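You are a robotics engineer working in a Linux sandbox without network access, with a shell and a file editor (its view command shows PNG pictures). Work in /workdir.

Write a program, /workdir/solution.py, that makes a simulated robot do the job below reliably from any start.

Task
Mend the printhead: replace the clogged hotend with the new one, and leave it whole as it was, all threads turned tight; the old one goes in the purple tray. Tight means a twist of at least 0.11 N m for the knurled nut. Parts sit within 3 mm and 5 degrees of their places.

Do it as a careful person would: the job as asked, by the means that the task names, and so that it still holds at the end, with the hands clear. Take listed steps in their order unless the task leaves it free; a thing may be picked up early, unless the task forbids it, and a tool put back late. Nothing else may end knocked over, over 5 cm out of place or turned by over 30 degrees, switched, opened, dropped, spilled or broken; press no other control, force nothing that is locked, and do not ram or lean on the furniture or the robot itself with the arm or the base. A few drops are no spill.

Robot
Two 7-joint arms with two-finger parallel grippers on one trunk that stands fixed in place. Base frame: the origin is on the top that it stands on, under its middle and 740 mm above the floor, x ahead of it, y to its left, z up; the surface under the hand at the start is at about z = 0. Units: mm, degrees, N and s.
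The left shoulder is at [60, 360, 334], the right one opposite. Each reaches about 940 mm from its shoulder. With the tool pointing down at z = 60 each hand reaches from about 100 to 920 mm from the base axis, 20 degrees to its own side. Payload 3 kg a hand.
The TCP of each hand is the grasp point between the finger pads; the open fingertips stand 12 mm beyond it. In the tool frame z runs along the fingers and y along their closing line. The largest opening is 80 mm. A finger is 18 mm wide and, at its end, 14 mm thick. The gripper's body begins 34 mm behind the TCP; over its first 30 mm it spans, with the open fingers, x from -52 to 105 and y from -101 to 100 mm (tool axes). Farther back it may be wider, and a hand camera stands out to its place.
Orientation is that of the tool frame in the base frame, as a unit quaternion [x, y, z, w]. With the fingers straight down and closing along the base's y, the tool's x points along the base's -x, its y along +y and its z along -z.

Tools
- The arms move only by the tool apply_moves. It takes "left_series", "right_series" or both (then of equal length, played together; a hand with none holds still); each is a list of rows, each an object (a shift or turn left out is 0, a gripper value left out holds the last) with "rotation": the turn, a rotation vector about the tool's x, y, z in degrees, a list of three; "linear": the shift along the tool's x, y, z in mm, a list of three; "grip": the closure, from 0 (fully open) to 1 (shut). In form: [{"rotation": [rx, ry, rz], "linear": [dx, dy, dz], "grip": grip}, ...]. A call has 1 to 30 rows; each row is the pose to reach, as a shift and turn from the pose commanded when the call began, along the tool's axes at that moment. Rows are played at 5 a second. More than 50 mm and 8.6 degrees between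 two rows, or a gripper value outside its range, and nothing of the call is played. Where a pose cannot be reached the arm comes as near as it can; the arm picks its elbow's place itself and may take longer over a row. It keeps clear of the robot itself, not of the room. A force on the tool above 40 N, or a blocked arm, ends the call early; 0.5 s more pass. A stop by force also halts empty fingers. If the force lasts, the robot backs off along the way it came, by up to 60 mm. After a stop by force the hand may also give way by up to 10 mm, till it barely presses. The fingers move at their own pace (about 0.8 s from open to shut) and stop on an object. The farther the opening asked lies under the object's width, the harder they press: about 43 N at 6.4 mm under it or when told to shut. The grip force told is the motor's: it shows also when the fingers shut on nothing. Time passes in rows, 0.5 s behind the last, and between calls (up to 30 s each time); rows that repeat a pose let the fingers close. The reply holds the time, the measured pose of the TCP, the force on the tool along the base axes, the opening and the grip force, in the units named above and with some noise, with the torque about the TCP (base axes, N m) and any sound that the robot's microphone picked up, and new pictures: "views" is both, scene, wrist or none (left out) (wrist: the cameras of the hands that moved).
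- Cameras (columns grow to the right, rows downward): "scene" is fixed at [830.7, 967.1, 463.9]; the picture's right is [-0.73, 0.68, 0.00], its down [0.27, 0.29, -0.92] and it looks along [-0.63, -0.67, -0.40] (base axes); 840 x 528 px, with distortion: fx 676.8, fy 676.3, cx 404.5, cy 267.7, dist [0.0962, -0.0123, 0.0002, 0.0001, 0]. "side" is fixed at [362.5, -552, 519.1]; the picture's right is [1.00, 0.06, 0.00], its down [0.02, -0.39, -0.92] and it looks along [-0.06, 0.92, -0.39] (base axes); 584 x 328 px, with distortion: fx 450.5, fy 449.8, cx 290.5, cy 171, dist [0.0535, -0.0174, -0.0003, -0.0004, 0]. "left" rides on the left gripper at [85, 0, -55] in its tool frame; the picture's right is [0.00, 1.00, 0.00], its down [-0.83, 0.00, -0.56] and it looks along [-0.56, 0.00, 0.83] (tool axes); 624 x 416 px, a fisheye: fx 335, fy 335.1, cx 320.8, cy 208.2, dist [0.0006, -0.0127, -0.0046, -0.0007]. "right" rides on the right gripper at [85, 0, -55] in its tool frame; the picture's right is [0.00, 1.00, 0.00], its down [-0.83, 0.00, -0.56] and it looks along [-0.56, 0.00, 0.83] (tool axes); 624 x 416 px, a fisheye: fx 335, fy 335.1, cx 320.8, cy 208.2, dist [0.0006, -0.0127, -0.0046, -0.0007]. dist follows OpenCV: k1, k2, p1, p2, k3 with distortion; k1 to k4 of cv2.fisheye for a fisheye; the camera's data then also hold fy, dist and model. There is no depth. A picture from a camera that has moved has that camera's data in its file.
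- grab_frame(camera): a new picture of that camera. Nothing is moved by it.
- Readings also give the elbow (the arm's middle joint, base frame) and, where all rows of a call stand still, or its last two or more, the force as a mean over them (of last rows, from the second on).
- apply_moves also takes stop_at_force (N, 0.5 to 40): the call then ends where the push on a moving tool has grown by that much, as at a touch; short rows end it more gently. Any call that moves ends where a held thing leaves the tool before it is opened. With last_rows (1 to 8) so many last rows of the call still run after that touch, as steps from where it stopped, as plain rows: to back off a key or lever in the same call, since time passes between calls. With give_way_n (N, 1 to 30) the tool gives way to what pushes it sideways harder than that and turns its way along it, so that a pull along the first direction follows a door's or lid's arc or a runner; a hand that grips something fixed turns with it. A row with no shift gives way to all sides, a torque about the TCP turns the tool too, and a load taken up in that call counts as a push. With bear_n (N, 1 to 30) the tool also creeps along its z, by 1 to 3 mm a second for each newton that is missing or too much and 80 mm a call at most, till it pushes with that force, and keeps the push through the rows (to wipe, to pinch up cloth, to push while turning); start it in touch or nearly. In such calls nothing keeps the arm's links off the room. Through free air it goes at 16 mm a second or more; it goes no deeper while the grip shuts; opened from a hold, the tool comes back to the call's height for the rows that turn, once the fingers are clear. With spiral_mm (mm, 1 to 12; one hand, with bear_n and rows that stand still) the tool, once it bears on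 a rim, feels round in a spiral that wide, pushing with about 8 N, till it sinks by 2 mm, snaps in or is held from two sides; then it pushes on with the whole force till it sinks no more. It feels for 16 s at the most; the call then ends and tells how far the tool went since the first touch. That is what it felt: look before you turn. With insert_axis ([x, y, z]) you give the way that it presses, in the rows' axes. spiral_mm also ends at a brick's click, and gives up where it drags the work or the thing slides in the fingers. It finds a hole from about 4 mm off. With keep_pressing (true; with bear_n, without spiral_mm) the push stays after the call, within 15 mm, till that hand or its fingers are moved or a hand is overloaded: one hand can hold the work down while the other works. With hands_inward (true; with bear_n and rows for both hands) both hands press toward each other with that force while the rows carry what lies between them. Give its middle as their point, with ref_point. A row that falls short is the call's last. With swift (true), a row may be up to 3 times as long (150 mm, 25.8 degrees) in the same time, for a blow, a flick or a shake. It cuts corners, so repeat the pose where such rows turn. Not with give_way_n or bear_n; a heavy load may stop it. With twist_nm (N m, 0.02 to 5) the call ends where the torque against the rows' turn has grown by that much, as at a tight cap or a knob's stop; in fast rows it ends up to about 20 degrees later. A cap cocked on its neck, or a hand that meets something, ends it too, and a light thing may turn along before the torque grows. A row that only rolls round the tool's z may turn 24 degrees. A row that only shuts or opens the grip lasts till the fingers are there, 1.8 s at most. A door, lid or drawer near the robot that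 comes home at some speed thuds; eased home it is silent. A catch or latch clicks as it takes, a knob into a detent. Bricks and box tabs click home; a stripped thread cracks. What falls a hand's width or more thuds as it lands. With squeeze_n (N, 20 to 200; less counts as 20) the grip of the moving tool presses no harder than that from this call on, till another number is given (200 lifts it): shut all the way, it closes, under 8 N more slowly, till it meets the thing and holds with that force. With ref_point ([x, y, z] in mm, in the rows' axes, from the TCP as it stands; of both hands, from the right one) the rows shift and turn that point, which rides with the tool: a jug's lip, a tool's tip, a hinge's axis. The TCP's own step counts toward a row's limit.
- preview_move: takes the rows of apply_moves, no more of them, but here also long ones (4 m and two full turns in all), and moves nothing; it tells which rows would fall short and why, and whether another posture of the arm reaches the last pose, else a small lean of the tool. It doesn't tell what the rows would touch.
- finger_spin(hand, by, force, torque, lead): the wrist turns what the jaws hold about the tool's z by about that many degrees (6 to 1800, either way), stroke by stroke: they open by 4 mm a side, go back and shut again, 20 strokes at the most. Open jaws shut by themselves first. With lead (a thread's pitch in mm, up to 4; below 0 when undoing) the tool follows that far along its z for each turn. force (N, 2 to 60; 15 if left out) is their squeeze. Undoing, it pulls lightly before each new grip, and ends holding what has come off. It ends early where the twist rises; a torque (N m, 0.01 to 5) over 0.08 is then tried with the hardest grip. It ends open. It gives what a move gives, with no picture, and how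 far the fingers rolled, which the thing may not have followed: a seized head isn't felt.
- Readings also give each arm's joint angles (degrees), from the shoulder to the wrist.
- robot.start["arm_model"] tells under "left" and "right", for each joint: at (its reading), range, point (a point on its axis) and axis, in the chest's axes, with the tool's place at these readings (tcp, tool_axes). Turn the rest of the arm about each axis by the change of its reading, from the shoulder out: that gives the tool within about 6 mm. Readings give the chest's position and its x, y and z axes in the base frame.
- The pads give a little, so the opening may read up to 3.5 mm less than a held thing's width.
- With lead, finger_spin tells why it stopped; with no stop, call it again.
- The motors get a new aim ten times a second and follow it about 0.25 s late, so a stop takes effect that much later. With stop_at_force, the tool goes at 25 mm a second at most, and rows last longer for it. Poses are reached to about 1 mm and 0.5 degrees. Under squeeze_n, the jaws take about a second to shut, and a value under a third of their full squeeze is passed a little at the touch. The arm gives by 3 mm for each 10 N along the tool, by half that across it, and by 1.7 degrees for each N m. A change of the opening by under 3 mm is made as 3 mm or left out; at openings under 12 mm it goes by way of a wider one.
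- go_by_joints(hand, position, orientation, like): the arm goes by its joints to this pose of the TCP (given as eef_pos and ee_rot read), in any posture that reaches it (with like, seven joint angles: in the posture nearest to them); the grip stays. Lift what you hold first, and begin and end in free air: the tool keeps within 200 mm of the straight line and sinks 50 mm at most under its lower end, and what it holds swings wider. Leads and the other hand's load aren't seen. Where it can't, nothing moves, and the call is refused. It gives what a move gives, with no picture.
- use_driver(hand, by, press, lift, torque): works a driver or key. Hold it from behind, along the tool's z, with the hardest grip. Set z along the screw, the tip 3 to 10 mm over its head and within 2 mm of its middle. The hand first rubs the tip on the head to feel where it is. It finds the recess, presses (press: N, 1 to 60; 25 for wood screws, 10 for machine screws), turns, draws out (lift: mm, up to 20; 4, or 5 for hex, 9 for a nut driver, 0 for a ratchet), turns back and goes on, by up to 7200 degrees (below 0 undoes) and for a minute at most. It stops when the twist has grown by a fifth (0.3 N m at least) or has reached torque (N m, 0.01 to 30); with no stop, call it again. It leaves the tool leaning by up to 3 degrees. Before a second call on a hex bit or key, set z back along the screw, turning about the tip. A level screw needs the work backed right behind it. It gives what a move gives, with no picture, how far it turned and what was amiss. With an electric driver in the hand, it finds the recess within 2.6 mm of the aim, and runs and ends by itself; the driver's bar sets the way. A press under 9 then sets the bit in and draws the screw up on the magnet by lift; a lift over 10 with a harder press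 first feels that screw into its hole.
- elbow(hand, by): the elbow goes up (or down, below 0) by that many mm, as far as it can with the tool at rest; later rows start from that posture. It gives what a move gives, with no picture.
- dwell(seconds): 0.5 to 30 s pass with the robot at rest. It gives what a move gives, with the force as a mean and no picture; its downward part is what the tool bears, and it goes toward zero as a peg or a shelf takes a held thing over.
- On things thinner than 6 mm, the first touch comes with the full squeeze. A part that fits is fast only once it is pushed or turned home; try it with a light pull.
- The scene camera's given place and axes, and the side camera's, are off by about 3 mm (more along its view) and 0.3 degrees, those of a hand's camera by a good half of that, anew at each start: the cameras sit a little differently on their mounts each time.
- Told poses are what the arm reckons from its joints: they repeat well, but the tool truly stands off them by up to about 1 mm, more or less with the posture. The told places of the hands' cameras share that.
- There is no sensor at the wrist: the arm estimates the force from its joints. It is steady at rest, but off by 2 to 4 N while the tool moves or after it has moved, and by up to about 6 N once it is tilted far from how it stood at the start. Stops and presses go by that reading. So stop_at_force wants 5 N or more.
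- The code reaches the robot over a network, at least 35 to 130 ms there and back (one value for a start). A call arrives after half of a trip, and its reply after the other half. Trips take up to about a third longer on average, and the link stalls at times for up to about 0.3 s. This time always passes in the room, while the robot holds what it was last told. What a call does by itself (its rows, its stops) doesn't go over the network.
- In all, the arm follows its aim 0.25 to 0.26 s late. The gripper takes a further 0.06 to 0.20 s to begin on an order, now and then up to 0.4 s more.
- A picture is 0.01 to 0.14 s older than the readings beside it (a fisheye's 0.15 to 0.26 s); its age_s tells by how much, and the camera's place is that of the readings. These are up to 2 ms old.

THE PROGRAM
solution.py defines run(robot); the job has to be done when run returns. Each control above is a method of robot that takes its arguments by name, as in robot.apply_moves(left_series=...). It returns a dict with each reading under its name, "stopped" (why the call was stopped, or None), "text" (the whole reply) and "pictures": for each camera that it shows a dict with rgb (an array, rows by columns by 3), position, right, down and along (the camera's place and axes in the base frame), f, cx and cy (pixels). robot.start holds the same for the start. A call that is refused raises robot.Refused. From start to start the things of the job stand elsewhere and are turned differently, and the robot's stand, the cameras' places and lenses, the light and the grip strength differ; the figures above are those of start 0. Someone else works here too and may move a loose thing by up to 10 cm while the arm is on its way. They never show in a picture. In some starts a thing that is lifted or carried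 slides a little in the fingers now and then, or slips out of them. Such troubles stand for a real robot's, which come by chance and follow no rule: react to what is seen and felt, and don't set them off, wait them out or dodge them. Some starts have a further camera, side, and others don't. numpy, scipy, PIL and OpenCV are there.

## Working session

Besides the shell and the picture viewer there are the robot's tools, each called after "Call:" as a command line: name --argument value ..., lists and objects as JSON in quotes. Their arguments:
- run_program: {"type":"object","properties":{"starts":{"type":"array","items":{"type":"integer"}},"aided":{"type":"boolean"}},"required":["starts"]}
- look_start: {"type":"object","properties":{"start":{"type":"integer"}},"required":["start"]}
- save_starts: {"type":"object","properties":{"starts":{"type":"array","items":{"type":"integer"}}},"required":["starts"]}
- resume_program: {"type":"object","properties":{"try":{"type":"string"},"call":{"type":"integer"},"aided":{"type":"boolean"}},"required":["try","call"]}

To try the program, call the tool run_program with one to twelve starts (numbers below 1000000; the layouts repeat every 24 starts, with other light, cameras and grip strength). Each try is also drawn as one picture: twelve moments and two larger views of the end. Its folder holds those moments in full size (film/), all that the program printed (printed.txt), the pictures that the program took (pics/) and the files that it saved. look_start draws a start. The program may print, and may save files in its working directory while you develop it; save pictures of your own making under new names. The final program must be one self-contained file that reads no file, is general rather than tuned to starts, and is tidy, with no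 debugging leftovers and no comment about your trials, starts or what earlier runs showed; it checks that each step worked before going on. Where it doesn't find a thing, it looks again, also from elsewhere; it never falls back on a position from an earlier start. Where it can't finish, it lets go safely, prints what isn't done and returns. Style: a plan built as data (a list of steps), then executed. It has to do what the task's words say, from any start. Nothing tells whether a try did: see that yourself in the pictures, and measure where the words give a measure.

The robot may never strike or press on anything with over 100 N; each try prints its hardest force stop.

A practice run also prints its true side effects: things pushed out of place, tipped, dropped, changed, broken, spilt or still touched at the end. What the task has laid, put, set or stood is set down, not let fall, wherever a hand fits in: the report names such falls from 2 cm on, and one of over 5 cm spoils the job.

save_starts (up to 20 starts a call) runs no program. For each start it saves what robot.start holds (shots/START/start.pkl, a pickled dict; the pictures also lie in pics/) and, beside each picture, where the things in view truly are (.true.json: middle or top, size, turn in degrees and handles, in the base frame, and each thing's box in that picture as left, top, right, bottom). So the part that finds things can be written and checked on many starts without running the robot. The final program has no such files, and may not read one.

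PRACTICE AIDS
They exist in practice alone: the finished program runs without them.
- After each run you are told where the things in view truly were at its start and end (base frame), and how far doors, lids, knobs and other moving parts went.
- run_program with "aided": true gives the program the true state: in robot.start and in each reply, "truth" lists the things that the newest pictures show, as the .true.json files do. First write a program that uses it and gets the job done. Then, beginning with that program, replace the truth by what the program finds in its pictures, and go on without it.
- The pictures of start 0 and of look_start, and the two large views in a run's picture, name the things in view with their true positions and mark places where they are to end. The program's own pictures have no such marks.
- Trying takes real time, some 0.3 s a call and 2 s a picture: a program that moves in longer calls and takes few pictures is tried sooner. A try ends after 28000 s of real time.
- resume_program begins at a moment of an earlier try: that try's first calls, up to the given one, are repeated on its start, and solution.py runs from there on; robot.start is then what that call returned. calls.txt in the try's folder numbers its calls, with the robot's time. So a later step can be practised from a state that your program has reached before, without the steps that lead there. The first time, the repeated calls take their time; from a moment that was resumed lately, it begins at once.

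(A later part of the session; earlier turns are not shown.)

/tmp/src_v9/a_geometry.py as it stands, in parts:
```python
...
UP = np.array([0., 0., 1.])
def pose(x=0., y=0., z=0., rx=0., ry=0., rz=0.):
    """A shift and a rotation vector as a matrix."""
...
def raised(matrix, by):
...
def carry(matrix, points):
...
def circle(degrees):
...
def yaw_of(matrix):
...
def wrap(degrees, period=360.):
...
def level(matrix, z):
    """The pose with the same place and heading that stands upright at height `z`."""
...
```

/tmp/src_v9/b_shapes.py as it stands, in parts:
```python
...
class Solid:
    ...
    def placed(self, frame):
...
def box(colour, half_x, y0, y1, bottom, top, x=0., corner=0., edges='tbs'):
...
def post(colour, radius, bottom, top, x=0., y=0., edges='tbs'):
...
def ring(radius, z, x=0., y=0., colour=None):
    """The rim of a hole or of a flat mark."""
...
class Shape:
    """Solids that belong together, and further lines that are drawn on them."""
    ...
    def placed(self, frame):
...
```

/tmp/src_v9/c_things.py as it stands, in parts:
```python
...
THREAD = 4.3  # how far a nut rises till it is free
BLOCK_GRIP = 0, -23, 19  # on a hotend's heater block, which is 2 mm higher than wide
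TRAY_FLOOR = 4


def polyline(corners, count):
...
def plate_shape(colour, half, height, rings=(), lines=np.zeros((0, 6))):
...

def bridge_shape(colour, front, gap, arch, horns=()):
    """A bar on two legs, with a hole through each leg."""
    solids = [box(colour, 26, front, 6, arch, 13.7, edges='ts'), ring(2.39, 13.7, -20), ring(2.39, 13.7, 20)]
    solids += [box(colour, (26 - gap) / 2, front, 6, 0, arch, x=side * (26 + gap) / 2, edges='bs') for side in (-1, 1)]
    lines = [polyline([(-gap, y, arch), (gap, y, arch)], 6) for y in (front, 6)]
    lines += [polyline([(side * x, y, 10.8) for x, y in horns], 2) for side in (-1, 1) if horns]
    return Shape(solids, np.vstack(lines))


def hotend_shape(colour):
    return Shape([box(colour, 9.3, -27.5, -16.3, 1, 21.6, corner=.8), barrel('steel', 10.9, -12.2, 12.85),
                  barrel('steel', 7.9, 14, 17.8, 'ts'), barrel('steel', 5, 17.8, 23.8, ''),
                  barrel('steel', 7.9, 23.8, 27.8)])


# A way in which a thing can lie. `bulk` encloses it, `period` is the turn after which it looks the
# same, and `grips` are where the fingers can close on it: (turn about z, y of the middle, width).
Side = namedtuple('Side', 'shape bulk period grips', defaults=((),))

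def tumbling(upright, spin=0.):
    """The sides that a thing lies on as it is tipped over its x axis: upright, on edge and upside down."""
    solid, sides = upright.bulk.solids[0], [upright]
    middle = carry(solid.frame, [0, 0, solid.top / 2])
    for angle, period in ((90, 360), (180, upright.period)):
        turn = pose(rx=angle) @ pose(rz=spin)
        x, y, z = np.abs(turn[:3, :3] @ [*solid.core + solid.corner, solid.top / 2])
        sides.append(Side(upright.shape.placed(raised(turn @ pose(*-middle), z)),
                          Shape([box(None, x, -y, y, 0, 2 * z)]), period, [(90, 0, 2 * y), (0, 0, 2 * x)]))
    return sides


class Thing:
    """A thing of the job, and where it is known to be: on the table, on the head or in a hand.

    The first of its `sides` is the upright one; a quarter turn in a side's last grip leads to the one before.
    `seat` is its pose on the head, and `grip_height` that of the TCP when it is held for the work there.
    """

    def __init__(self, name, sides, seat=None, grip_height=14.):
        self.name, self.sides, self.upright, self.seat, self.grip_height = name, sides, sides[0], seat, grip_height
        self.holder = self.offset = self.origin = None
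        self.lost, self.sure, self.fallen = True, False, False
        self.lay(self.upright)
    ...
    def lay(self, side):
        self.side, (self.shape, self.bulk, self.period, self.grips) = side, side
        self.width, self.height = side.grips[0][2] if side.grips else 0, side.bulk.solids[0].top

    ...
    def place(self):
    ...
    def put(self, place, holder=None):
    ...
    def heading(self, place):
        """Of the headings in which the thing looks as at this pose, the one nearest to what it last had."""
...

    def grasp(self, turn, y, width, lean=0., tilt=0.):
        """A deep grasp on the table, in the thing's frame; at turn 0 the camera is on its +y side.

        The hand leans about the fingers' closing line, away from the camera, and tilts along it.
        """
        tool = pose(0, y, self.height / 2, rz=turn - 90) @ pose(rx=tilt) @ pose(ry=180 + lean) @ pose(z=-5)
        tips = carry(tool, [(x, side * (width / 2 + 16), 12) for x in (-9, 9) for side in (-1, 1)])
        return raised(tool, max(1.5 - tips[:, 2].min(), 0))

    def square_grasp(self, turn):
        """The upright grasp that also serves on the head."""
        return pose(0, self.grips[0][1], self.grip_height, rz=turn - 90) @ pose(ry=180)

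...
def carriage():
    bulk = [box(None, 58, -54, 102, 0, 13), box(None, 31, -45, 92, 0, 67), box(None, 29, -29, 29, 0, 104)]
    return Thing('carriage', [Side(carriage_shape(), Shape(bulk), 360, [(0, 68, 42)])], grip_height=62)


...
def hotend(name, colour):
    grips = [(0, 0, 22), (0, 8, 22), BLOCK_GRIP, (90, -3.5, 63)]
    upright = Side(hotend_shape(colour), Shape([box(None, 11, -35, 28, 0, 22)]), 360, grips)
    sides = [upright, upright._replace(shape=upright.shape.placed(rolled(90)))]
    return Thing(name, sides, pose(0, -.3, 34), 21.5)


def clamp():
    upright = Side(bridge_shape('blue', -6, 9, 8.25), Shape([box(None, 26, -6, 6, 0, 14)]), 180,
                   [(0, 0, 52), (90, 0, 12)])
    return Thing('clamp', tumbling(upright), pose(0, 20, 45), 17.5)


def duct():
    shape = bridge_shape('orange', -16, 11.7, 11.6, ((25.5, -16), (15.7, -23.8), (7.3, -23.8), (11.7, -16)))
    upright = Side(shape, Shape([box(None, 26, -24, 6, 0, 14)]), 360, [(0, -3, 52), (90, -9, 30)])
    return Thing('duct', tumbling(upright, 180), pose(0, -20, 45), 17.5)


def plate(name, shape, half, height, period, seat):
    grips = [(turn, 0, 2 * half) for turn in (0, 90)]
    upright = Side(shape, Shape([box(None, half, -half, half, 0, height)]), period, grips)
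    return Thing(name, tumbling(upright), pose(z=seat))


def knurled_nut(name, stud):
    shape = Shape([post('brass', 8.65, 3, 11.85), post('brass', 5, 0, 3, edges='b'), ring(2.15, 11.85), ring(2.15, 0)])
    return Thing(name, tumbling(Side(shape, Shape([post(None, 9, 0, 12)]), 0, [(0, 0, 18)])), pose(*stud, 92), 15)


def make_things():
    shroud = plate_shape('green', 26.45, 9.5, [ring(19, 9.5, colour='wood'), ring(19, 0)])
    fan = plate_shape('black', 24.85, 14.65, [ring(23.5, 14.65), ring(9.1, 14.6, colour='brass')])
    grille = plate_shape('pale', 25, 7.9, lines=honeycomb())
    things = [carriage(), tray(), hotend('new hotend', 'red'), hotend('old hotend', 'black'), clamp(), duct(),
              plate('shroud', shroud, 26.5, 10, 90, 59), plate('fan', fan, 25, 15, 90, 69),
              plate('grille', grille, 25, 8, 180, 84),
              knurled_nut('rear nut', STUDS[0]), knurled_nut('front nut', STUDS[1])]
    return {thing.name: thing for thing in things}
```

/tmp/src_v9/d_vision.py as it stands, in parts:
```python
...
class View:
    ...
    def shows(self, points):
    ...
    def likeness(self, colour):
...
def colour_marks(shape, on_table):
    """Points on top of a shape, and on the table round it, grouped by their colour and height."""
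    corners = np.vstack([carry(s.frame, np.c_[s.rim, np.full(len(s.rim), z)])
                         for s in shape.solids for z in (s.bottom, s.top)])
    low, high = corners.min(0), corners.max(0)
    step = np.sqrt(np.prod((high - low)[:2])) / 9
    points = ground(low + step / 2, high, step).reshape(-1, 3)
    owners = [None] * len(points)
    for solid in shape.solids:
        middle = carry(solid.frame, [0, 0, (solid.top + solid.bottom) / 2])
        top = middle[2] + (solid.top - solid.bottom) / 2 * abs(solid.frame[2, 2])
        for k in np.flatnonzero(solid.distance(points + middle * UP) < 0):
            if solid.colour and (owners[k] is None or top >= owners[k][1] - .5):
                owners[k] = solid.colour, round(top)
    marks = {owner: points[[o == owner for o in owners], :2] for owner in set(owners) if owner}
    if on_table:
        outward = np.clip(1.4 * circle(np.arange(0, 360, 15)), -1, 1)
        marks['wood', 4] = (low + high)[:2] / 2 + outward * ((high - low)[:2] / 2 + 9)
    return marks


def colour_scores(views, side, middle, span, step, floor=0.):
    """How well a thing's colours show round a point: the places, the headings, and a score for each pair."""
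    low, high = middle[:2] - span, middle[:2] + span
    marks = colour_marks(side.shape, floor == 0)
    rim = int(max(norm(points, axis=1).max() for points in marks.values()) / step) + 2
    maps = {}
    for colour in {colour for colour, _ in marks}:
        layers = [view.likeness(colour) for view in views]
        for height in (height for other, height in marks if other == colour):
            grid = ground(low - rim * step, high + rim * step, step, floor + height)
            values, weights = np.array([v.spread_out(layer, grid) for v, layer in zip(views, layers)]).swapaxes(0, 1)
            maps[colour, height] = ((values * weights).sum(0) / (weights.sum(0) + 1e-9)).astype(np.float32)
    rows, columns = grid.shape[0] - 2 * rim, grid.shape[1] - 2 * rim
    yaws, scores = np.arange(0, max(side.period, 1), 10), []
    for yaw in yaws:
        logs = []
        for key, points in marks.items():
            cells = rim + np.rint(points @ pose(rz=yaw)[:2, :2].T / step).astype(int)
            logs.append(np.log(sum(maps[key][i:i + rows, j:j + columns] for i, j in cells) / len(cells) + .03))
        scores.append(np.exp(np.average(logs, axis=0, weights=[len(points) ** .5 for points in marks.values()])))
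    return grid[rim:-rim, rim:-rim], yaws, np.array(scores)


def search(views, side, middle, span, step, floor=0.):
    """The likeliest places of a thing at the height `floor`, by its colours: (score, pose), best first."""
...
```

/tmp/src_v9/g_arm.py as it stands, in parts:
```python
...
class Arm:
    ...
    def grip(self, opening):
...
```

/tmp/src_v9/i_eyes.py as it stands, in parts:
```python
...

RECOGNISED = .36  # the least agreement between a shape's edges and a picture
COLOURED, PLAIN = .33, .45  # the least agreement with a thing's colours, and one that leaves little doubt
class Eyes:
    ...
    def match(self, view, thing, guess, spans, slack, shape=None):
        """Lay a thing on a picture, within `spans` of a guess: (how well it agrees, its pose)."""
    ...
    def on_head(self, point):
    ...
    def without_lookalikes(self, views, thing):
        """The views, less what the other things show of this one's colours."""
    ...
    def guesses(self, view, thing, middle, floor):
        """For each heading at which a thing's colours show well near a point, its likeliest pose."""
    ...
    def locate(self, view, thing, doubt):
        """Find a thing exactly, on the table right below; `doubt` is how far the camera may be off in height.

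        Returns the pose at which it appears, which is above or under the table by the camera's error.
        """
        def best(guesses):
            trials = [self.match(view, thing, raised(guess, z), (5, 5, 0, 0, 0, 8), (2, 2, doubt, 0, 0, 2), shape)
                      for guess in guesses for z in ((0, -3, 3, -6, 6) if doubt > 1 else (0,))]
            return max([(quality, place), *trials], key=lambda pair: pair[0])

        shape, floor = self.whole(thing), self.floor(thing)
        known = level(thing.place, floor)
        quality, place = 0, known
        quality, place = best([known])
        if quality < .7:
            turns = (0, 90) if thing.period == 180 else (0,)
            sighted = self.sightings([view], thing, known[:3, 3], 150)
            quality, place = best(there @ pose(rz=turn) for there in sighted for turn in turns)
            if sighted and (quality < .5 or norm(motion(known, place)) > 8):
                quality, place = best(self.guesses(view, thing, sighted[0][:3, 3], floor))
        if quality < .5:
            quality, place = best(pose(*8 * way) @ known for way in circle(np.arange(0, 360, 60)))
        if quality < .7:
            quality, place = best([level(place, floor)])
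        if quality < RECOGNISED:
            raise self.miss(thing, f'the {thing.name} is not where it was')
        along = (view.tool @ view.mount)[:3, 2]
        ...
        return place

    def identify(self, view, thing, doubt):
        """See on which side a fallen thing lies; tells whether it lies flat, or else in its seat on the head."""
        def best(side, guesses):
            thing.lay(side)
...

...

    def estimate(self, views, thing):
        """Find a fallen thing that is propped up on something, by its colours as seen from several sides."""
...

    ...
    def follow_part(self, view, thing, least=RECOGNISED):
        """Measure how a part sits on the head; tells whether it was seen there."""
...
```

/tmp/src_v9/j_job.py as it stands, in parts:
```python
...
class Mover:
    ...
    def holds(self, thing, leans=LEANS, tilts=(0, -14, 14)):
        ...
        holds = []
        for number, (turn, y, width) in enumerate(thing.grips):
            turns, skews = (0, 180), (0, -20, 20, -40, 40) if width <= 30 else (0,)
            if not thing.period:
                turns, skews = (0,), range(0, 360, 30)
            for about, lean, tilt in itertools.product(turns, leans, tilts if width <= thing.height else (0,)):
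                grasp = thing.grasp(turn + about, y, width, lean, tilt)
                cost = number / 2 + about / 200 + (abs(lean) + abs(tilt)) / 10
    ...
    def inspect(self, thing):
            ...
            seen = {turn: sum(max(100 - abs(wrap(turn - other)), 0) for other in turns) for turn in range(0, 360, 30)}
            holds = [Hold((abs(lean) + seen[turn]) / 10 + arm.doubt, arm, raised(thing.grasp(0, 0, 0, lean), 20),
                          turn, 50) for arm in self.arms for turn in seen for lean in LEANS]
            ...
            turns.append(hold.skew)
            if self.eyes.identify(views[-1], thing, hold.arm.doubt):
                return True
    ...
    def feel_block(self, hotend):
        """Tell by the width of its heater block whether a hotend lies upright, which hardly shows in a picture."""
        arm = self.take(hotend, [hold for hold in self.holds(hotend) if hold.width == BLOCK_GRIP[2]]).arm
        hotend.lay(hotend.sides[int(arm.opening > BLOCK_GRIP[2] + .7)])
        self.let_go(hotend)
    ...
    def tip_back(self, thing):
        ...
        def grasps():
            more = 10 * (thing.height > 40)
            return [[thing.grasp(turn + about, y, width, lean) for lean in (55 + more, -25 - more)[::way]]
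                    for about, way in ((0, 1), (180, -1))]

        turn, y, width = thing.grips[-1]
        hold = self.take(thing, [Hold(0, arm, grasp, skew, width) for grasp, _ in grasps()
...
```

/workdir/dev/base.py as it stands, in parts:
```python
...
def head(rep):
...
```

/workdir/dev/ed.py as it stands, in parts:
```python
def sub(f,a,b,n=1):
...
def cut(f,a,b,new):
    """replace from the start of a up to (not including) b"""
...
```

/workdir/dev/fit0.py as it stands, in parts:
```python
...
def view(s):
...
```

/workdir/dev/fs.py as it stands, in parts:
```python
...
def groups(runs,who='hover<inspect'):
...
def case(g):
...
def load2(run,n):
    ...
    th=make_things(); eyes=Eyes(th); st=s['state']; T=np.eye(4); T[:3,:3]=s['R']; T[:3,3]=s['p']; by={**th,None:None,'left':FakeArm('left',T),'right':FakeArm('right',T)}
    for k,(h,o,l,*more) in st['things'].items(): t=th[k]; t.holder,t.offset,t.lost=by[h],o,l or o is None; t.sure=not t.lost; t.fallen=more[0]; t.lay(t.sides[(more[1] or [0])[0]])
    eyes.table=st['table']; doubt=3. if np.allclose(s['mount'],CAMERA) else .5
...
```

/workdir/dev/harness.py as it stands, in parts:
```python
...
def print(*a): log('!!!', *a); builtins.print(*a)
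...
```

View /tmp/m.png

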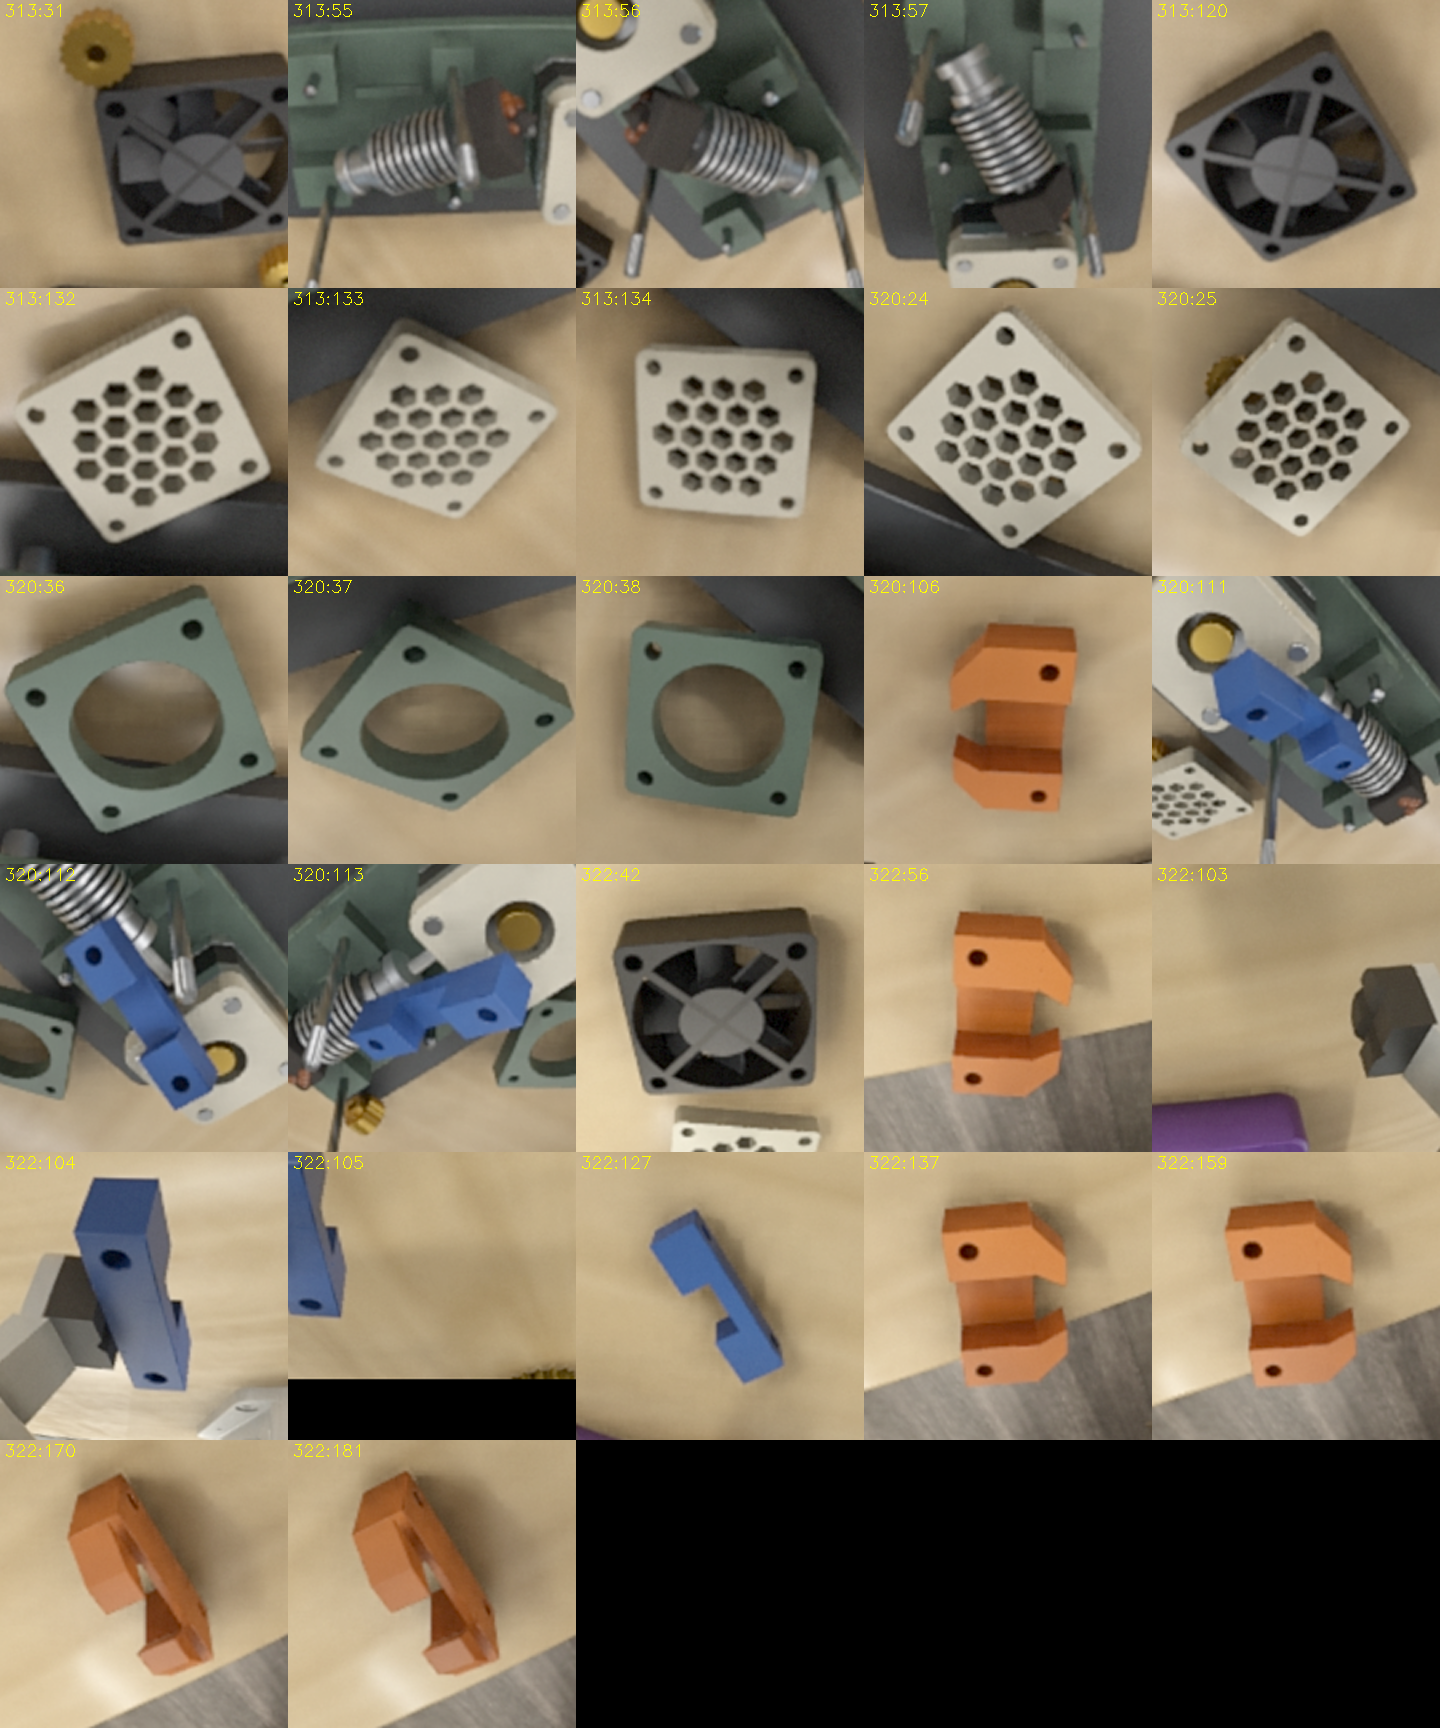

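```bash
cd /workdir/dev; python3 shots.py 027_start325 3 0.8 0,0,624,330 61 62 63 70 85 86; awk '/==== step 6/,/==== step 7/' ../runs/027_start325/log.txt | grep -E '!!!|>>>|identified|sightings|close_on|straddle' | cut -c1-170 | head -40
```

```text
334 618.8  0+ 2s r move<straddle<unseat [427.  -71.2 132.3] n1 e[-0.   0.1 -0.3] F [1 1 0] w 61.0 0.1 [ 19   8  19 144  -5  29 -70]
335 622.9  0+ 8s r feel<descend<straddle [426.8 -71.   82.5] n18 e[-0.3  0.2  0.5] F [0 1 1] w 61.0 0.1 [ 20  16  16 143 -11  22 -65]
336 624.1  0+10s r grip<close_on<unseat [426.7 -71.   82.5] n1 e[-0.3  0.3  0.5] F [0 1 1] w 49.7 16.4 [ 21  16  16 143 -11  22 -65]
>>> DROPPED fan from [444. -83. 154.] way [ 71. -73.  -0.] head at [427. -71.]
!!! Trying to take off the fan: the fan slipped out of the fingers
        sightings fan [([464.0, -61.0, 13.0], -70), ([449.0, -105.0, 24.0], 0), ([452.0, -103.0, 13.0], 0), ([449.0, -105.0, 35.0], 0)]
!!! Trying to take off the fan: no hand gets at the fan
        sightings fan [([449.0, -105.0, 24.0], 0), ([452.0, -103.0, 13.0], 0), ([446.0, -94.0, 68.0], 0), ([431.0, -88.0, 35.0], 110)]
        identified False fan side [0] yaw -0 
        identified False fan side [0] yaw -0 
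        identified False fan side [0] yaw -0 
386 706.0  0+ 1s r move<straddle<rescue [444.8 -91.3 155.2] n1 e[-0.  -0.2 -0.2] F [ 2 -1  1] w 34.6 0.0 [  32    4    3  143   -1   32 -145]
387 710.0  0+ 7s r feel<descend<straddle [444.9 -91.3 107.3] n17 e[ 0.1 -0.2 -0.3] F [2 0 2] w 34.6 0.1 [  32   12    3  144   -2   25 -144]
388 711.1  0+12s r grip<close_on<rescue [445.2 -91.3 107.6] n1 e[ 0.4 -0.2 -0.6] F [3 1 2] w 21.3 42.6 [  32   12    2  143   -3   26 -144]
389 712.1  0+ 8s r grip<close_on<rescue [444.3 -91.1 106.5] n1 e[-0.5 -0.4  0.5] F [2 1 2] w 31.3 0.1 [  32   12    3  143   -1   25 -144]
!!! Trying to take off the fan: the fingers have not got the fan
        sightings fan [([384.0, -73.0, 13.0], 110), ([387.0, -82.0, 24.0], -70), ([381.0, -64.0, 13.0], 30), ([346.0, -264.0, -0.0], 50)]
        identified False fan side [0] yaw 110 
        identified False fan side [0] yaw 110 
        identified False fan side [0] yaw 110 
440 805.3  0+ 2s l move<straddle<rescue [370.1 -97.4 155.2] n1 e[ 0.1  0.3 -0.3] F [ 1 -1  0] w 70.2 0.1 [ 92  18 -32 129 -18  34  96]
441 811.6  0+12s l feel<descend<straddle [370.1 -98.1  47.1] n29 e[ 0.3 -0.3 -0.5] F [0 0 2] w 70.2 0.1 [ 87  33 -27 127 -14  21  97]
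442 812.6  0+ 2s l grip<close_on<rescue [370.1 -98.1  47.1] n1 e[ 0.3 -0.3 -0.5] F [1 0 2] w 46.2 0.1 [ 87  33 -27 127 -14  21  97]
443 813.8  0+ 2s l grip<close_on<rescue [370.3 -97.6  46.8] n1 e[ 0.   0.1 -0.1] F [0 0 2] w 60.2 0.1 [ 87  33 -28 127 -14  21  97]
!!! Trying to take off the fan: the fingers have not got the fan
        sightings fan [([771.0, -747.0, -0.0], 110), ([473.0, -102.0, 35.0], 0), ([470.0, -102.0, 46.0], -30), ([390.0, -88.0, 13.0], 110)]
        identified False fan side [0] yaw 110 
        identified True fan side [1] yaw 121 
```

View /tmp/m.png

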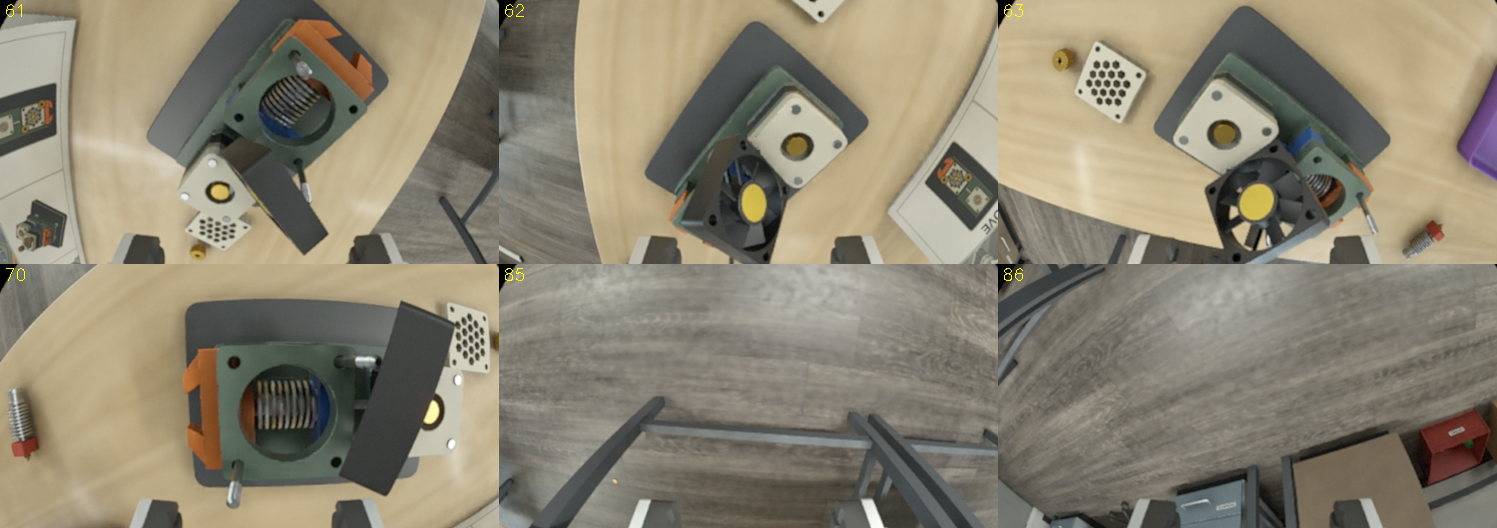

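```bash
cd /workdir/dev; python3 - <<'EOF'
from ed import *
f='c_things.py'
sub(f,"BLOCK_GRIP = 0, -23, 19  #","BLOCK_GRIP = 0, 0, -23, 19  #")
sub(f,"TRAY_FLOOR = 4\n","LEGS = -17, 17  # where a bridge is gripped across; in the middle, a pad would wedge in its arch\nTRAY_FLOOR = 4\n")
cut(f,"def bridge_shape(","def hotend_shape(",'''def bridge_shape(colour, front, gap, arch, horn=()):
    """A bar on two legs, with a hole through each leg."""
    solids = [box(colour, 26, front, 6, arch, 13.7, edges='ts')]
    lines = [polyline([(-gap, y, arch), (gap, y, arch)], 6) for y in (front, 6)]
    for side in (-1, 1):
        solids += [box(colour, (26 - gap) / 2, front, 6, 0, arch, x=side * (26 + gap) / 2, edges='bs'),
                   ring(2.39, 13.7, 20 * side), ring(2.39, 0, 20 * side)]
        if horn:
            solids.append(box(colour, 3.5, -23, front, 0, 10.8, x=13.5 * side, edges=''))
            lines += [polyline([(side * x, y, z) for x, y in horn], 2) for z in (0, 10.8)]
    return Shape(solids, np.vstack(lines))


''')
sub(f,"(turn about z, y of the middle, width).","(turn about z, x, y, width).")
sub(f,"def tumbling(upright, spin=0.):","def tumbling(upright, spin=0., across=(0,)):")
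sub(f,"""        sides.append(Side(upright.shape.placed(raised(turn @ pose(*-middle), z)),
                          Shape([box(None, x, -y, y, 0, 2 * z)]), period, [(90, 0, 2 * y), (0, 0, 2 * x)]))
""","""        grips = [(0, 0, 0, 2 * x)] + [(90, aside, 0, 2 * y) for aside in across]
        sides.append(Side(upright.shape.placed(raised(turn @ pose(*-middle), z)),
                          Shape([box(None, x, -y, y, 0, 2 * z)]), period, grips))
""")
sub(f,"a quarter turn in a side's last grip leads","a quarter turn in a side's widest grip leads")
sub(f,"side.grips[0][2] if side.grips","side.grips[0][3] if side.grips")
sub(f,"def grasp(self, turn, y, width, lean=0., tilt=0.):","def grasp(self, turn, x, y, width, lean=0., tilt=0.):")
sub(f,"tool = pose(0, y, self.height / 2, rz=turn - 90)","tool = pose(x, y, self.height / 2, rz=turn - 90)")
sub(f,"[(x, side * (width / 2 + 16), 12) for x in (-9, 9) for side in (-1, 1)]","[(edge, side * (width / 2 + 16), 12) for edge in (-9, 9) for side in (-1, 1)]")
sub(f,"pose(0, self.grips[0][1], self.grip_height","pose(*self.grips[0][1:3], self.grip_height")
sub(f,"360, [(0, 68, 42)])","360, [(0, 0, 68, 42)])")
sub(f,"grips = [(0, 0, 22), (0, 8, 22), BLOCK_GRIP, (90, -3.5, 63)]","grips = [(0, 0, 0, 22), (0, 0, 8, 22), BLOCK_GRIP, (90, 0, -3.5, 63)]")
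cut(f,"def clamp():","def knurled_nut(",'''def clamp():
    grips = [(0, 0, 0, 52)] + [(90, x, 0, 12) for x in LEGS]
    upright = Side(bridge_shape('blue', -6, 9, 8.25), Shape([box(None, 26, -6, 6, 0, 14)]), 180, grips)
    return Thing('clamp', tumbling(upright, 0, LEGS), pose(0, 20, 45), 17.5)


def duct():
    shape = bridge_shape('orange', -16, 11.7, 11.6, ((25.5, -16), (15.7, -23.8), (7.3, -23.8), (11.7, -16)))
    grips = [(0, 0, -3, 52)] + [(90, x, -9, 30) for x in LEGS]
    upright = Side(shape, Shape([box(None, 26, -24, 6, 0, 14)]), 360, grips)
    return Thing('duct', tumbling(upright, 180, LEGS), pose(0, -20, 45), 17.5)


def plate(name, shape, half, height, period, seat):
    grips = [(turn, 0, 0, 2 * half) for turn in (0, 90)]
    upright = Side(shape, Shape([box(None, half, -half, half, 0, height)]), period, grips)
    return Thing(name, tumbling(upright), pose(z=seat))


''')
sub(f,"""    return Thing(name, tumbling(Side(shape, Shape([post(None, 9, 0, 12)]), 0, [(0, 0, 18)])), pose(*stud, 92), 15)""",
"""    return Thing(name, tumbling(Side(shape, Shape([post(None, 9, 0, 12)]), 0, [(0, 0, 0, 18)])), pose(*stud, 92), 15)""")
sub(f,"""    fan = plate_shape('black', 24.85, 14.65, [ring(23.5, 14.65), ring(9.1, 14.6, colour='brass')])
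""","""    fan = plate_shape('black', 24.85, 14.65, [ring(23.5, 14.65), ring(9.1, 14.6, colour='brass'),
                                              ring(23.5, 0), ring(11, 0, colour='dark')])
""")
f='j_job.py'
sub(f,"""        for number, (turn, y, width) in enumerate(thing.grips):
            turns, skews = (0, 180), (0, -20, 20, -40, 40) if width <= 30 else (0,)
""","""        for number, (turn, x, y, width) in enumerate(thing.grips):
            turns, skews = (0, 180), (0, -20, 20, -40, 40) if width <= 30 and np.hypot(x, y) < 10 else (0,)
""")
sub(f,"thing.grasp(turn + about, y, width, lean, tilt)","thing.grasp(turn + about, x, y, width, lean, tilt)")
sub(f,"hold.width == BLOCK_GRIP[2]]","hold.width == BLOCK_GRIP[3]]")
sub(f,"BLOCK_GRIP[2] + .7","BLOCK_GRIP[3] + .7")
sub(f,"thing.grasp(turn + about, y, width, lean) for","thing.grasp(turn + about, x, y, width, lean) for")
sub(f,"turn, y, width = thing.grips[-1]","turn, x, y, width = max(thing.grips, key=lambda grip: grip[3])")
sub(f,"thing.grasp(0, 0, 0, lean)","thing.grasp(0, 0, 0, 0, lean)")
f='d_vision.py'
sub(f,'''    """Points on top of a shape, and on the table round it, grouped by their colour and height."""''','''    """Points on top of a shape, grouped by their colour and height; round it there is wood, or anything else."""''')
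sub(f,"""    if on_table:
        outward = np.clip(1.4 * circle(np.arange(0, 360, 15)), -1, 1)
        marks['wood', 4] = (low + high)[:2] / 2 + outward * ((high - low)[:2] / 2 + 9)
    return marks
""","""    outward = np.clip(1.4 * circle(np.arange(0, 360, 15)), -1, 1)
    marks[('wood', 4) if on_table else None] = (low + high)[:2] / 2 + outward * ((high - low)[:2] / 2 + 9)
    return marks
""")
sub(f,"""    maps = {}
    for colour in {colour for colour, _ in marks}:
        layers = [view.likeness(colour) for view in views]
        for height in (height for other, height in marks if other == colour):
""","""    maps, shown = {}, [key for key in marks if key]
    for colour in {colour for colour, _ in shown}:
        layers = [view.likeness(colour) for view in views]
        for height in (height for other, height in shown if other == colour):
""")
sub(f,"""    rows, columns = grid.shape[0]""","""    maps[None] = (1 - maps[max(shown, key=lambda key: len(marks[key]))]) ** 2
    rows, columns = grid.shape[0]""")
EOF
cat > af2.py <<'EOF'
"""per side: edge quality and colour score of every inspect view"""
from fs import *
def table(t,eyes,view,doubt):
    lead,floor=t.place,eyes.floor(t); out=[]
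    for side in t.sides:
        t.lay(side); gs=[level(lead,floor),*eyes.guesses(view,t,lead[:3,3],floor)]
        q,p=max((eyes.match(view,t,g,(6,6,0,0,0,6),(2,2,doubt,0,0,2)) for g in gs),key=lambda x:x[0])
        places,yaws,sc=colour_scores([view],side,p[:3,3],3,2,floor-eyes.table); k=np.abs(wrap(yaws-yaw_of(p),side.period or 360)).argmin()
        out.append((q,sc[k].max(),p[2,3]-floor))
    return out
G=groups('027*'); part=int(sys.argv[1])
for g in G[part::2]:
    t,eyes,views,doubts,tr=case(g)
    if eyes.on_head(t.place[:3,3]) or tr and norm(t.place[:2,3]-tr['centre'][:2])>30 and g[0][1] not in (141,165): continue
    if not tr and g[0][0][-3:]!='313' and len(g)==3: continue
    for k,v in enumerate(views):
        print(g[0][0][-3:],g[0][1]+k,t.name,tr and 't%d'%tr['tilt'],' | '.join('q%.2f c%.2f z%.0f'%x for x in table(t,eyes,v,doubts[k])),flush=True)
EOF
export OMP_NUM_THREADS=1; (python3 af2.py 0 > /tmp/a.txt 2>&1 & python3 af2.py 1 > /tmp/b.txt 2>&1; wait); cat /tmp/a.txt /tmp/b.txt | sort -k3,4 -k1,1 -k2,2n
```

```text
320 114 clamp None q0.84 c0.79 z0 | q0.32 c0.71 z-0 | q0.96 c0.85 z-0
313 50 clamp t0 q0.93 c0.80 z-0 | q0.33 c0.76 z0 | q0.71 c0.75 z-1
313 89 clamp t0 q0.97 c0.75 z-0 | q0.35 c0.75 z-0 | q0.74 c0.71 z-1
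322 89 clamp t0 q1.00 c0.79 z-0 | q0.31 c0.86 z1 | q0.77 c0.74 z-0
322 94 clamp t0 q0.98 c0.81 z-0 | q0.33 c0.60 z0 | q0.74 c0.78 z-0
322 129 clamp t0 q0.98 c0.39 z-0 | q0.35 c0.39 z0 | q0.78 c0.37 z-0
322 103 clamp t10 q0.06 c0.44 z0 | q0.05 c0.31 z0 | q0.00 c0.08 z-0
322 104 clamp t10 q0.07 c0.20 z0 | q0.00 c0.10 z0 | q0.00 c0.08 z-0
322 105 clamp t10 q0.10 c0.17 z0 | q0.17 c0.17 z0 | q0.05 c0.36 z0
322 112 clamp t10 q0.07 c0.32 z-0 | q0.08 c0.30 z-0 | q0.01 c0.08 z0
322 113 clamp t10 q0.06 c0.25 z0 | q0.01 c0.11 z-0 | q0.01 c0.08 z-0
322 114 clamp t10 q0.12 c0.42 z-0 | q0.18 c0.52 z-0 | q0.15 c0.23 z-0
322 127 clamp t90 q0.29 c0.82 z-0 | q0.77 c0.92 z-0 | q0.31 c0.81 z-0
322 147 duct None q0.63 c0.56 z0 | q0.26 c0.55 z-0 | q0.81 c0.63 z-0
313 93 duct t0 q0.80 c0.57 z0 | q0.24 c0.55 z-0 | q0.53 c0.55 z-0
313 98 duct t0 q0.89 c0.54 z0 | q0.25 c0.53 z-0 | q0.59 c0.53 z-0
320 106 duct t180 q0.62 c0.70 z0 | q0.30 c0.66 z0 | q0.88 c0.78 z-0
322 56 duct t180 q0.58 c0.61 z0 | q0.33 c0.59 z-0 | q0.88 c0.67 z-0
322 137 duct t180 q0.62 c0.59 z0 | q0.26 c0.57 z0 | q0.88 c0.65 z-0
322 142 duct t180 q0.61 c0.58 z0 | q0.29 c0.57 z-0 | q0.86 c0.64 z-0
322 159 duct t180 q0.61 c0.53 z-0 | q0.27 c0.51 z-0 | q0.75 c0.60 z-0
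322 170 duct t90 q0.23 c0.54 z-0 | q0.78 c0.63 z-0 | q0.23 c0.58 z-0
322 181 duct t90 q0.24 c0.53 z-0 | q0.76 c0.62 z0 | q0.23 c0.56 z-0
313 31 fan None q0.80 c0.36 z0 | q0.23 c0.52 z0 | q0.84 c0.66 z0
313 120 fan None q0.82 c0.35 z0 | q0.22 c0.53 z-0 | q0.90 c0.61 z-0
325 85 fan None q0.10 c0.07 z0 | q0.07 c0.09 z-0 | q0.09 c0.10 z0
325 86 fan None q0.10 c0.11 z-0 | q0.66 c0.25 z0 | q0.10 c0.26 z0
322 42 fan t180 q0.83 c0.35 z0 | q0.29 c0.52 z-0 | q0.93 c0.57 z0
313 26 grille None q0.90 c0.74 z-0 | q0.34 c0.61 z0 | q0.85 c0.74 z-0
313 127 grille None q0.97 c0.77 z0 | q0.30 c0.54 z0 | q0.95 c0.78 z0
325 53 grille None q0.93 c0.83 z0 | q0.27 c0.64 z0 | q0.88 c0.83 z0
320 24 grille t164 q0.18 c0.73 z0 | q0.22 c0.59 z0 | q0.16 c0.71 z0
320 25 grille t164 q0.25 c0.36 z-0 | q0.51 c0.53 z0 | q0.47 c0.36 z1
313 132 grille t167 q0.18 c0.55 z0 | q0.22 c0.58 z-0 | q0.31 c0.63 z0
313 133 grille t167 q0.24 c0.67 z0 | q0.25 c0.43 z0 | q0.35 c0.70 z-0
313 134 grille t167 q0.35 c0.27 z-0 | q0.27 c0.55 z0 | q0.41 c0.27 z0
313 141 grille t167 q0.10 c0.64 z0 | q0.35 c0.72 z-0 | q0.15 c0.64 z0
313 142 grille t167 q0.13 c0.25 z-0 | q0.38 c0.03 z-0 | q0.22 c0.25 z-0
313 143 grille t167 q0.10 c0.49 z-0 | q0.41 c0.72 z0 | q0.13 c0.66 z-0
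313 165 grille t167 q0.15 c0.66 z-0 | q0.66 c0.77 z-0 | q0.19 c0.66 z0
313 72 new hotend t0 q0.70 c0.72 z0 | q0.38 c0.76 z-0
313 78 new hotend t0 q0.66 c0.62 z0 | q0.43 c0.62 z-0
322 75 new hotend t0 q0.77 c0.59 z0 | q0.46 c0.54 z-0
322 81 new hotend t92 q0.61 c0.61 z-0 | q0.63 c0.63 z-0
322 84 new hotend t0 q0.68 c0.54 z-0 | q0.59 c0.55 z0
313 64 old hotend t85 q0.48 c0.61 z0 | q0.61 c0.60 z0
320 122 old hotend None q0.77 c0.53 z-0 | q0.53 c0.54 z-0
322 67 old hotend t0 q0.28 c0.53 z-0 | q0.38 c0.50 z0
313 21 rear nut t0 q0.60 c0.55 z-0 | q0.57 c0.52 z0 | q0.34 c0.54 z-0
320 19 rear nut t180 q0.52 c0.65 z0 | q0.49 c0.53 z-0 | q0.66 c0.69 z-0
325 47 rear nut None q0.15 c0.51 z-0 | q0.39 c0.56 z0 | q0.19 c0.55 z0
325 48 rear nut None q0.26 c0.57 z0 | q0.48 c0.57 z-0 | q0.21 c0.59 z-0
313 106 shroud None q0.91 c0.59 z0 | q0.25 c0.54 z-0 | q0.91 c0.54 z-0
325 94 shroud None q0.99 c0.58 z0 | q0.26 c0.29 z-0 | q0.99 c0.60 z-0
313 36 shroud t0 q0.90 c0.55 z0 | q0.23 c0.50 z-0 | q0.90 c0.54 z-0
320 36 shroud t168 q0.28 c0.41 z0 | q0.22 c0.56 z-0 | q0.30 c0.46 z0
320 37 shroud t168 q0.27 c0.46 z0 | q0.14 c0.52 z-0 | q0.28 c0.57 z1
320 38 shroud t168 q0.32 c0.22 z-0 | q0.36 c0.32 z0 | q0.33 c0.23 z0
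```

```bash
cd /workdir/dev; python3 - <<'EOF'
from ed import *
f='c_things.py'
cut(f,"def plate(name,","def knurled_nut(",'''def plate(name, shape, half, height, period, seat, reversible):
    grips = [(turn, 0, 0, 2 * half) for turn in (0, 90)]
    upright = Side(shape, Shape([box(None, half, -half, half, 0, height)]), period, grips)
    return Thing(name, tumbling(upright)[:3 - reversible], pose(z=seat))


''')
sub(f,"plate('shroud', shroud, 26.5, 10, 90, 59), plate('fan', fan, 25, 15, 90, 69),","plate('shroud', shroud, 26.5, 10, 90, 59, True), plate('fan', fan, 25, 15, 90, 69, False),")
sub(f,"plate('grille', grille, 25, 8, 180, 84),","plate('grille', grille, 25, 8, 180, 84, True),")
f='i_eyes.py'
sub(f,"RECOGNISED = .36  # the least agreement between a shape's edges and a picture","RECOGNISED, CERTAIN = .36, .7  # the least agreement between a shape's edges and a picture, and a good one")
sub(f,"""        if quality < .7:
            turns =""","""        if quality < CERTAIN:
            turns =""")
sub(f,"""        if quality < .7:
            quality, place = best([level""","""        if quality < CERTAIN:
            quality, place = best([level""")
cut(f,"    def identify(","    def estimate(",'''    def identify(self, views, thing, doubt):
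        """See on which side a fallen thing lies; tells whether it lies flat, or else in its seat on the head."""
        def trial(view, guess):
            return self.match(view, thing, level(guess, floor), (6, 6, 0, 0, 0, 6), (2, 2, doubt, 0, 0, 2))

        (*earlier, newest), lead, floor, found = views, thing.place, self.floor(thing), []
        if self.on_head(lead[:3, 3]):
            thing.lay(thing.upright)
            in_view = newest.shows(carry(self.head.place @ thing.seat, [thing.height * UP])).all()
            return in_view and self.follow_part(newest, thing, 1.3 * RECOGNISED)
        for side in thing.sides[::-1]:
            thing.lay(side)
            guesses = [lead] + [place for _, _, place, _ in found] + self.guesses(newest, thing, lead[:3, 3], floor)
            quality, place = max((trial(newest, guess) for guess in guesses), key=lambda pair: pair[0])
            before = [trial(view, place)[0] for view in earlier]
            colour = colour_scores(views, side, place[:3, 3], 3, 2, floor - self.table)[2].max()
            rank = (quality + sum(before)) * colour ** .5 * (1.1 if side is thing.upright else 1)
            found.append((rank, quality > CERTAIN or min(quality, max(before, default=0)) > 1.2 * RECOGNISED, place, side))
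        _, recognised, place, side = max(found, key=lambda entry: entry[0])
        thing.lay(side)
        if recognised:
            thing.put(pose(*place[:2, 3], floor, rz=thing.heading(place)))
        return recognised

''')
sub('j_job.py',"self.eyes.identify(views[-1], thing, hold.arm.doubt)","self.eyes.identify(views, thing, hold.arm.doubt)")
EOF
sed -i 's/t.lay(t.sides\[(more\[1\] or \[0\])\[0\]\])/t.lay(t.sides[(more[1] or [0])[0]%len(t.sides) if (more[1] or [0])[0]<len(t.sides) else 0])/' fs.py
cat > af3.py <<'EOF'
"""estimate on propped cases"""
from fs import *
G=[g for g in groups('027*') if len(g)>1]; part=int(sys.argv[1])
for g in G[part::2]:
    t,eyes,views,doubts,tr=case(g); vs=eyes.without_lookalikes(views,t); out=[]
    for side in t.sides:
        trials=[(*search(vs,side,t.place[:3,3],36,2,floor)[0],) for floor in range(1,int(t.seat[2,3])+40,4)]
        sc,p=max(trials,key=lambda x:x[0]); t.lay(side); c=carry(p,[0,0,t.height/2])
        out.append('%.2f f%d'%(sc,p[2,3])+(' d%.0f,%.0f y%.0f'%(norm(c[:2]-tr['centre'][:2]),c[2]-tr['centre'][2],wrap(yaw_of(p)-tr['yaw'],90)) if tr else ''))
    print(g[0][0][-3:],g[0][1],len(g),t.name,tr and 't%d z%.0f'%(tr['tilt'],tr['centre'][2]),' | '.join(out),flush=True)
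EOF
export OMP_NUM_THREADS=1; (python3 af3.py 0 > /tmp/a.txt 2>&1 & python3 af3.py 1 > /tmp/b.txt 2>&1; wait); cat /tmp/a.txt /tmp/b.txt | sort -k1,1 -k2,2n
```

```text
313 55 3 old hotend t153 z53 0.68 f41 d4,-1 y-15 | 0.68 f49 d5,7 y-15
313 61 3 old hotend t85 z51 0.63 f41 d7,1 y13 | 0.62 f37 d3,-3 y13
313 132 3 grille t167 z12 0.86 f5 d1,-3 y3 | 0.83 f33 d14,46 y-17
313 141 3 grille t167 z12 0.85 f49 d132,41 y-17 | 0.92 f49 d144,62 y-27
313 150 3 grille t167 z12 0.85 f49 d132,41 y-17 | 0.91 f49 d143,62 y-27
320 24 2 grille t164 z11 0.84 f13 d3,6 y-7 | 0.84 f1 d25,15 y-7
320 36 3 shroud t168 z13 0.55 f5 d42,-3 y7 | 0.67 f13 d6,26 y-3
320 42 3 shroud t168 z13 0.57 f37 d39,29 y-13 | 0.67 f9 d17,22 y-3
320 48 3 shroud t168 z13 0.58 f45 d38,37 y7 | 0.65 f5 d17,18 y-3
320 60 3 shroud t168 z13 0.59 f41 d35,33 y7 | 0.66 f5 d17,18 y-3
320 72 3 shroud t168 z13 0.59 f45 d38,37 y7 | 0.65 f5 d18,18 y-3
320 84 3 shroud t168 z13 0.59 f41 d33,33 y7 | 0.66 f1 d17,14 y-3
320 96 3 shroud t168 z13 0.57 f33 d33,25 y-23 | 0.68 f1 d16,14 y-3
320 111 3 clamp t156 z69 0.88 f57 d1,-5 y-7 | 0.86 f65 d1,2 y-7 | 0.88 f57 d1,-5 y-7
320 119 3 old hotend None 0.66 f37 | 0.68 f41
320 130 3 new hotend None 0.32 f9 | 0.30 f9
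320 136 3 new hotend None 0.32 f49 | 0.30 f49
320 157 3 new hotend None 0.30 f9 | 0.28 f9
320 169 3 new hotend None 0.29 f9 | 0.28 f9
320 190 3 new hotend None 0.30 f9 | 0.28 f9
322 24 3 rear nut t0 z6 0.42 f49 d160,49 y-19 | 0.53 f57 d160,60 y-9 | 0.41 f53 d160,53 y-19
322 30 2 rear nut t0 z6 0.29 f29 d172,29 y-19 | 0.33 f33 d171,36 y-9 | 0.25 f29 d168,29 y-19
322 103 3 clamp t10 z66 0.54 f41 d15,-18 y-40 | 0.53 f45 d14,-15 y-20 | 0.60 f49 d13,-10 y-30
322 112 3 clamp t10 z66 0.54 f41 d14,-18 y-40 | 0.54 f45 d14,-15 y-30 | 0.60 f49 d10,-10 y-20
325 21 3 rear nut None 0.56 f49 | 0.71 f57 | 0.54 f49
325 27 3 rear nut None 0.56 f49 | 0.71 f57 | 0.54 f49
325 33 3 rear nut None 0.30 f1 | 0.36 f101 | 0.27 f97
325 47 2 rear nut None 0.65 f5 | 0.72 f13 | 0.67 f13
325 61 3 fan None 0.54 f85 | 0.71 f85 | 0.56 f85
325 70 3 fan None 0.30 f49 | 0.56 f45 | 0.47 f41
325 85 2 fan None 0.27 f41 | 0.55 f29 | 0.39 f37
325 99 3 duct None 0.12 f41 | 0.15 f33 | 0.12 f69
325 105 3 duct None 0.13 f41 | 0.16 f33 | 0.12 f69
325 126 3 duct None 0.13 f45 | 0.16 f33 | 0.12 f61
325 138 3 duct None 0.13 f45 | 0.15 f33 | 0.12 f61
325 159 3 duct None 0.13 f45 | 0.16 f33 | 0.12 f41
```

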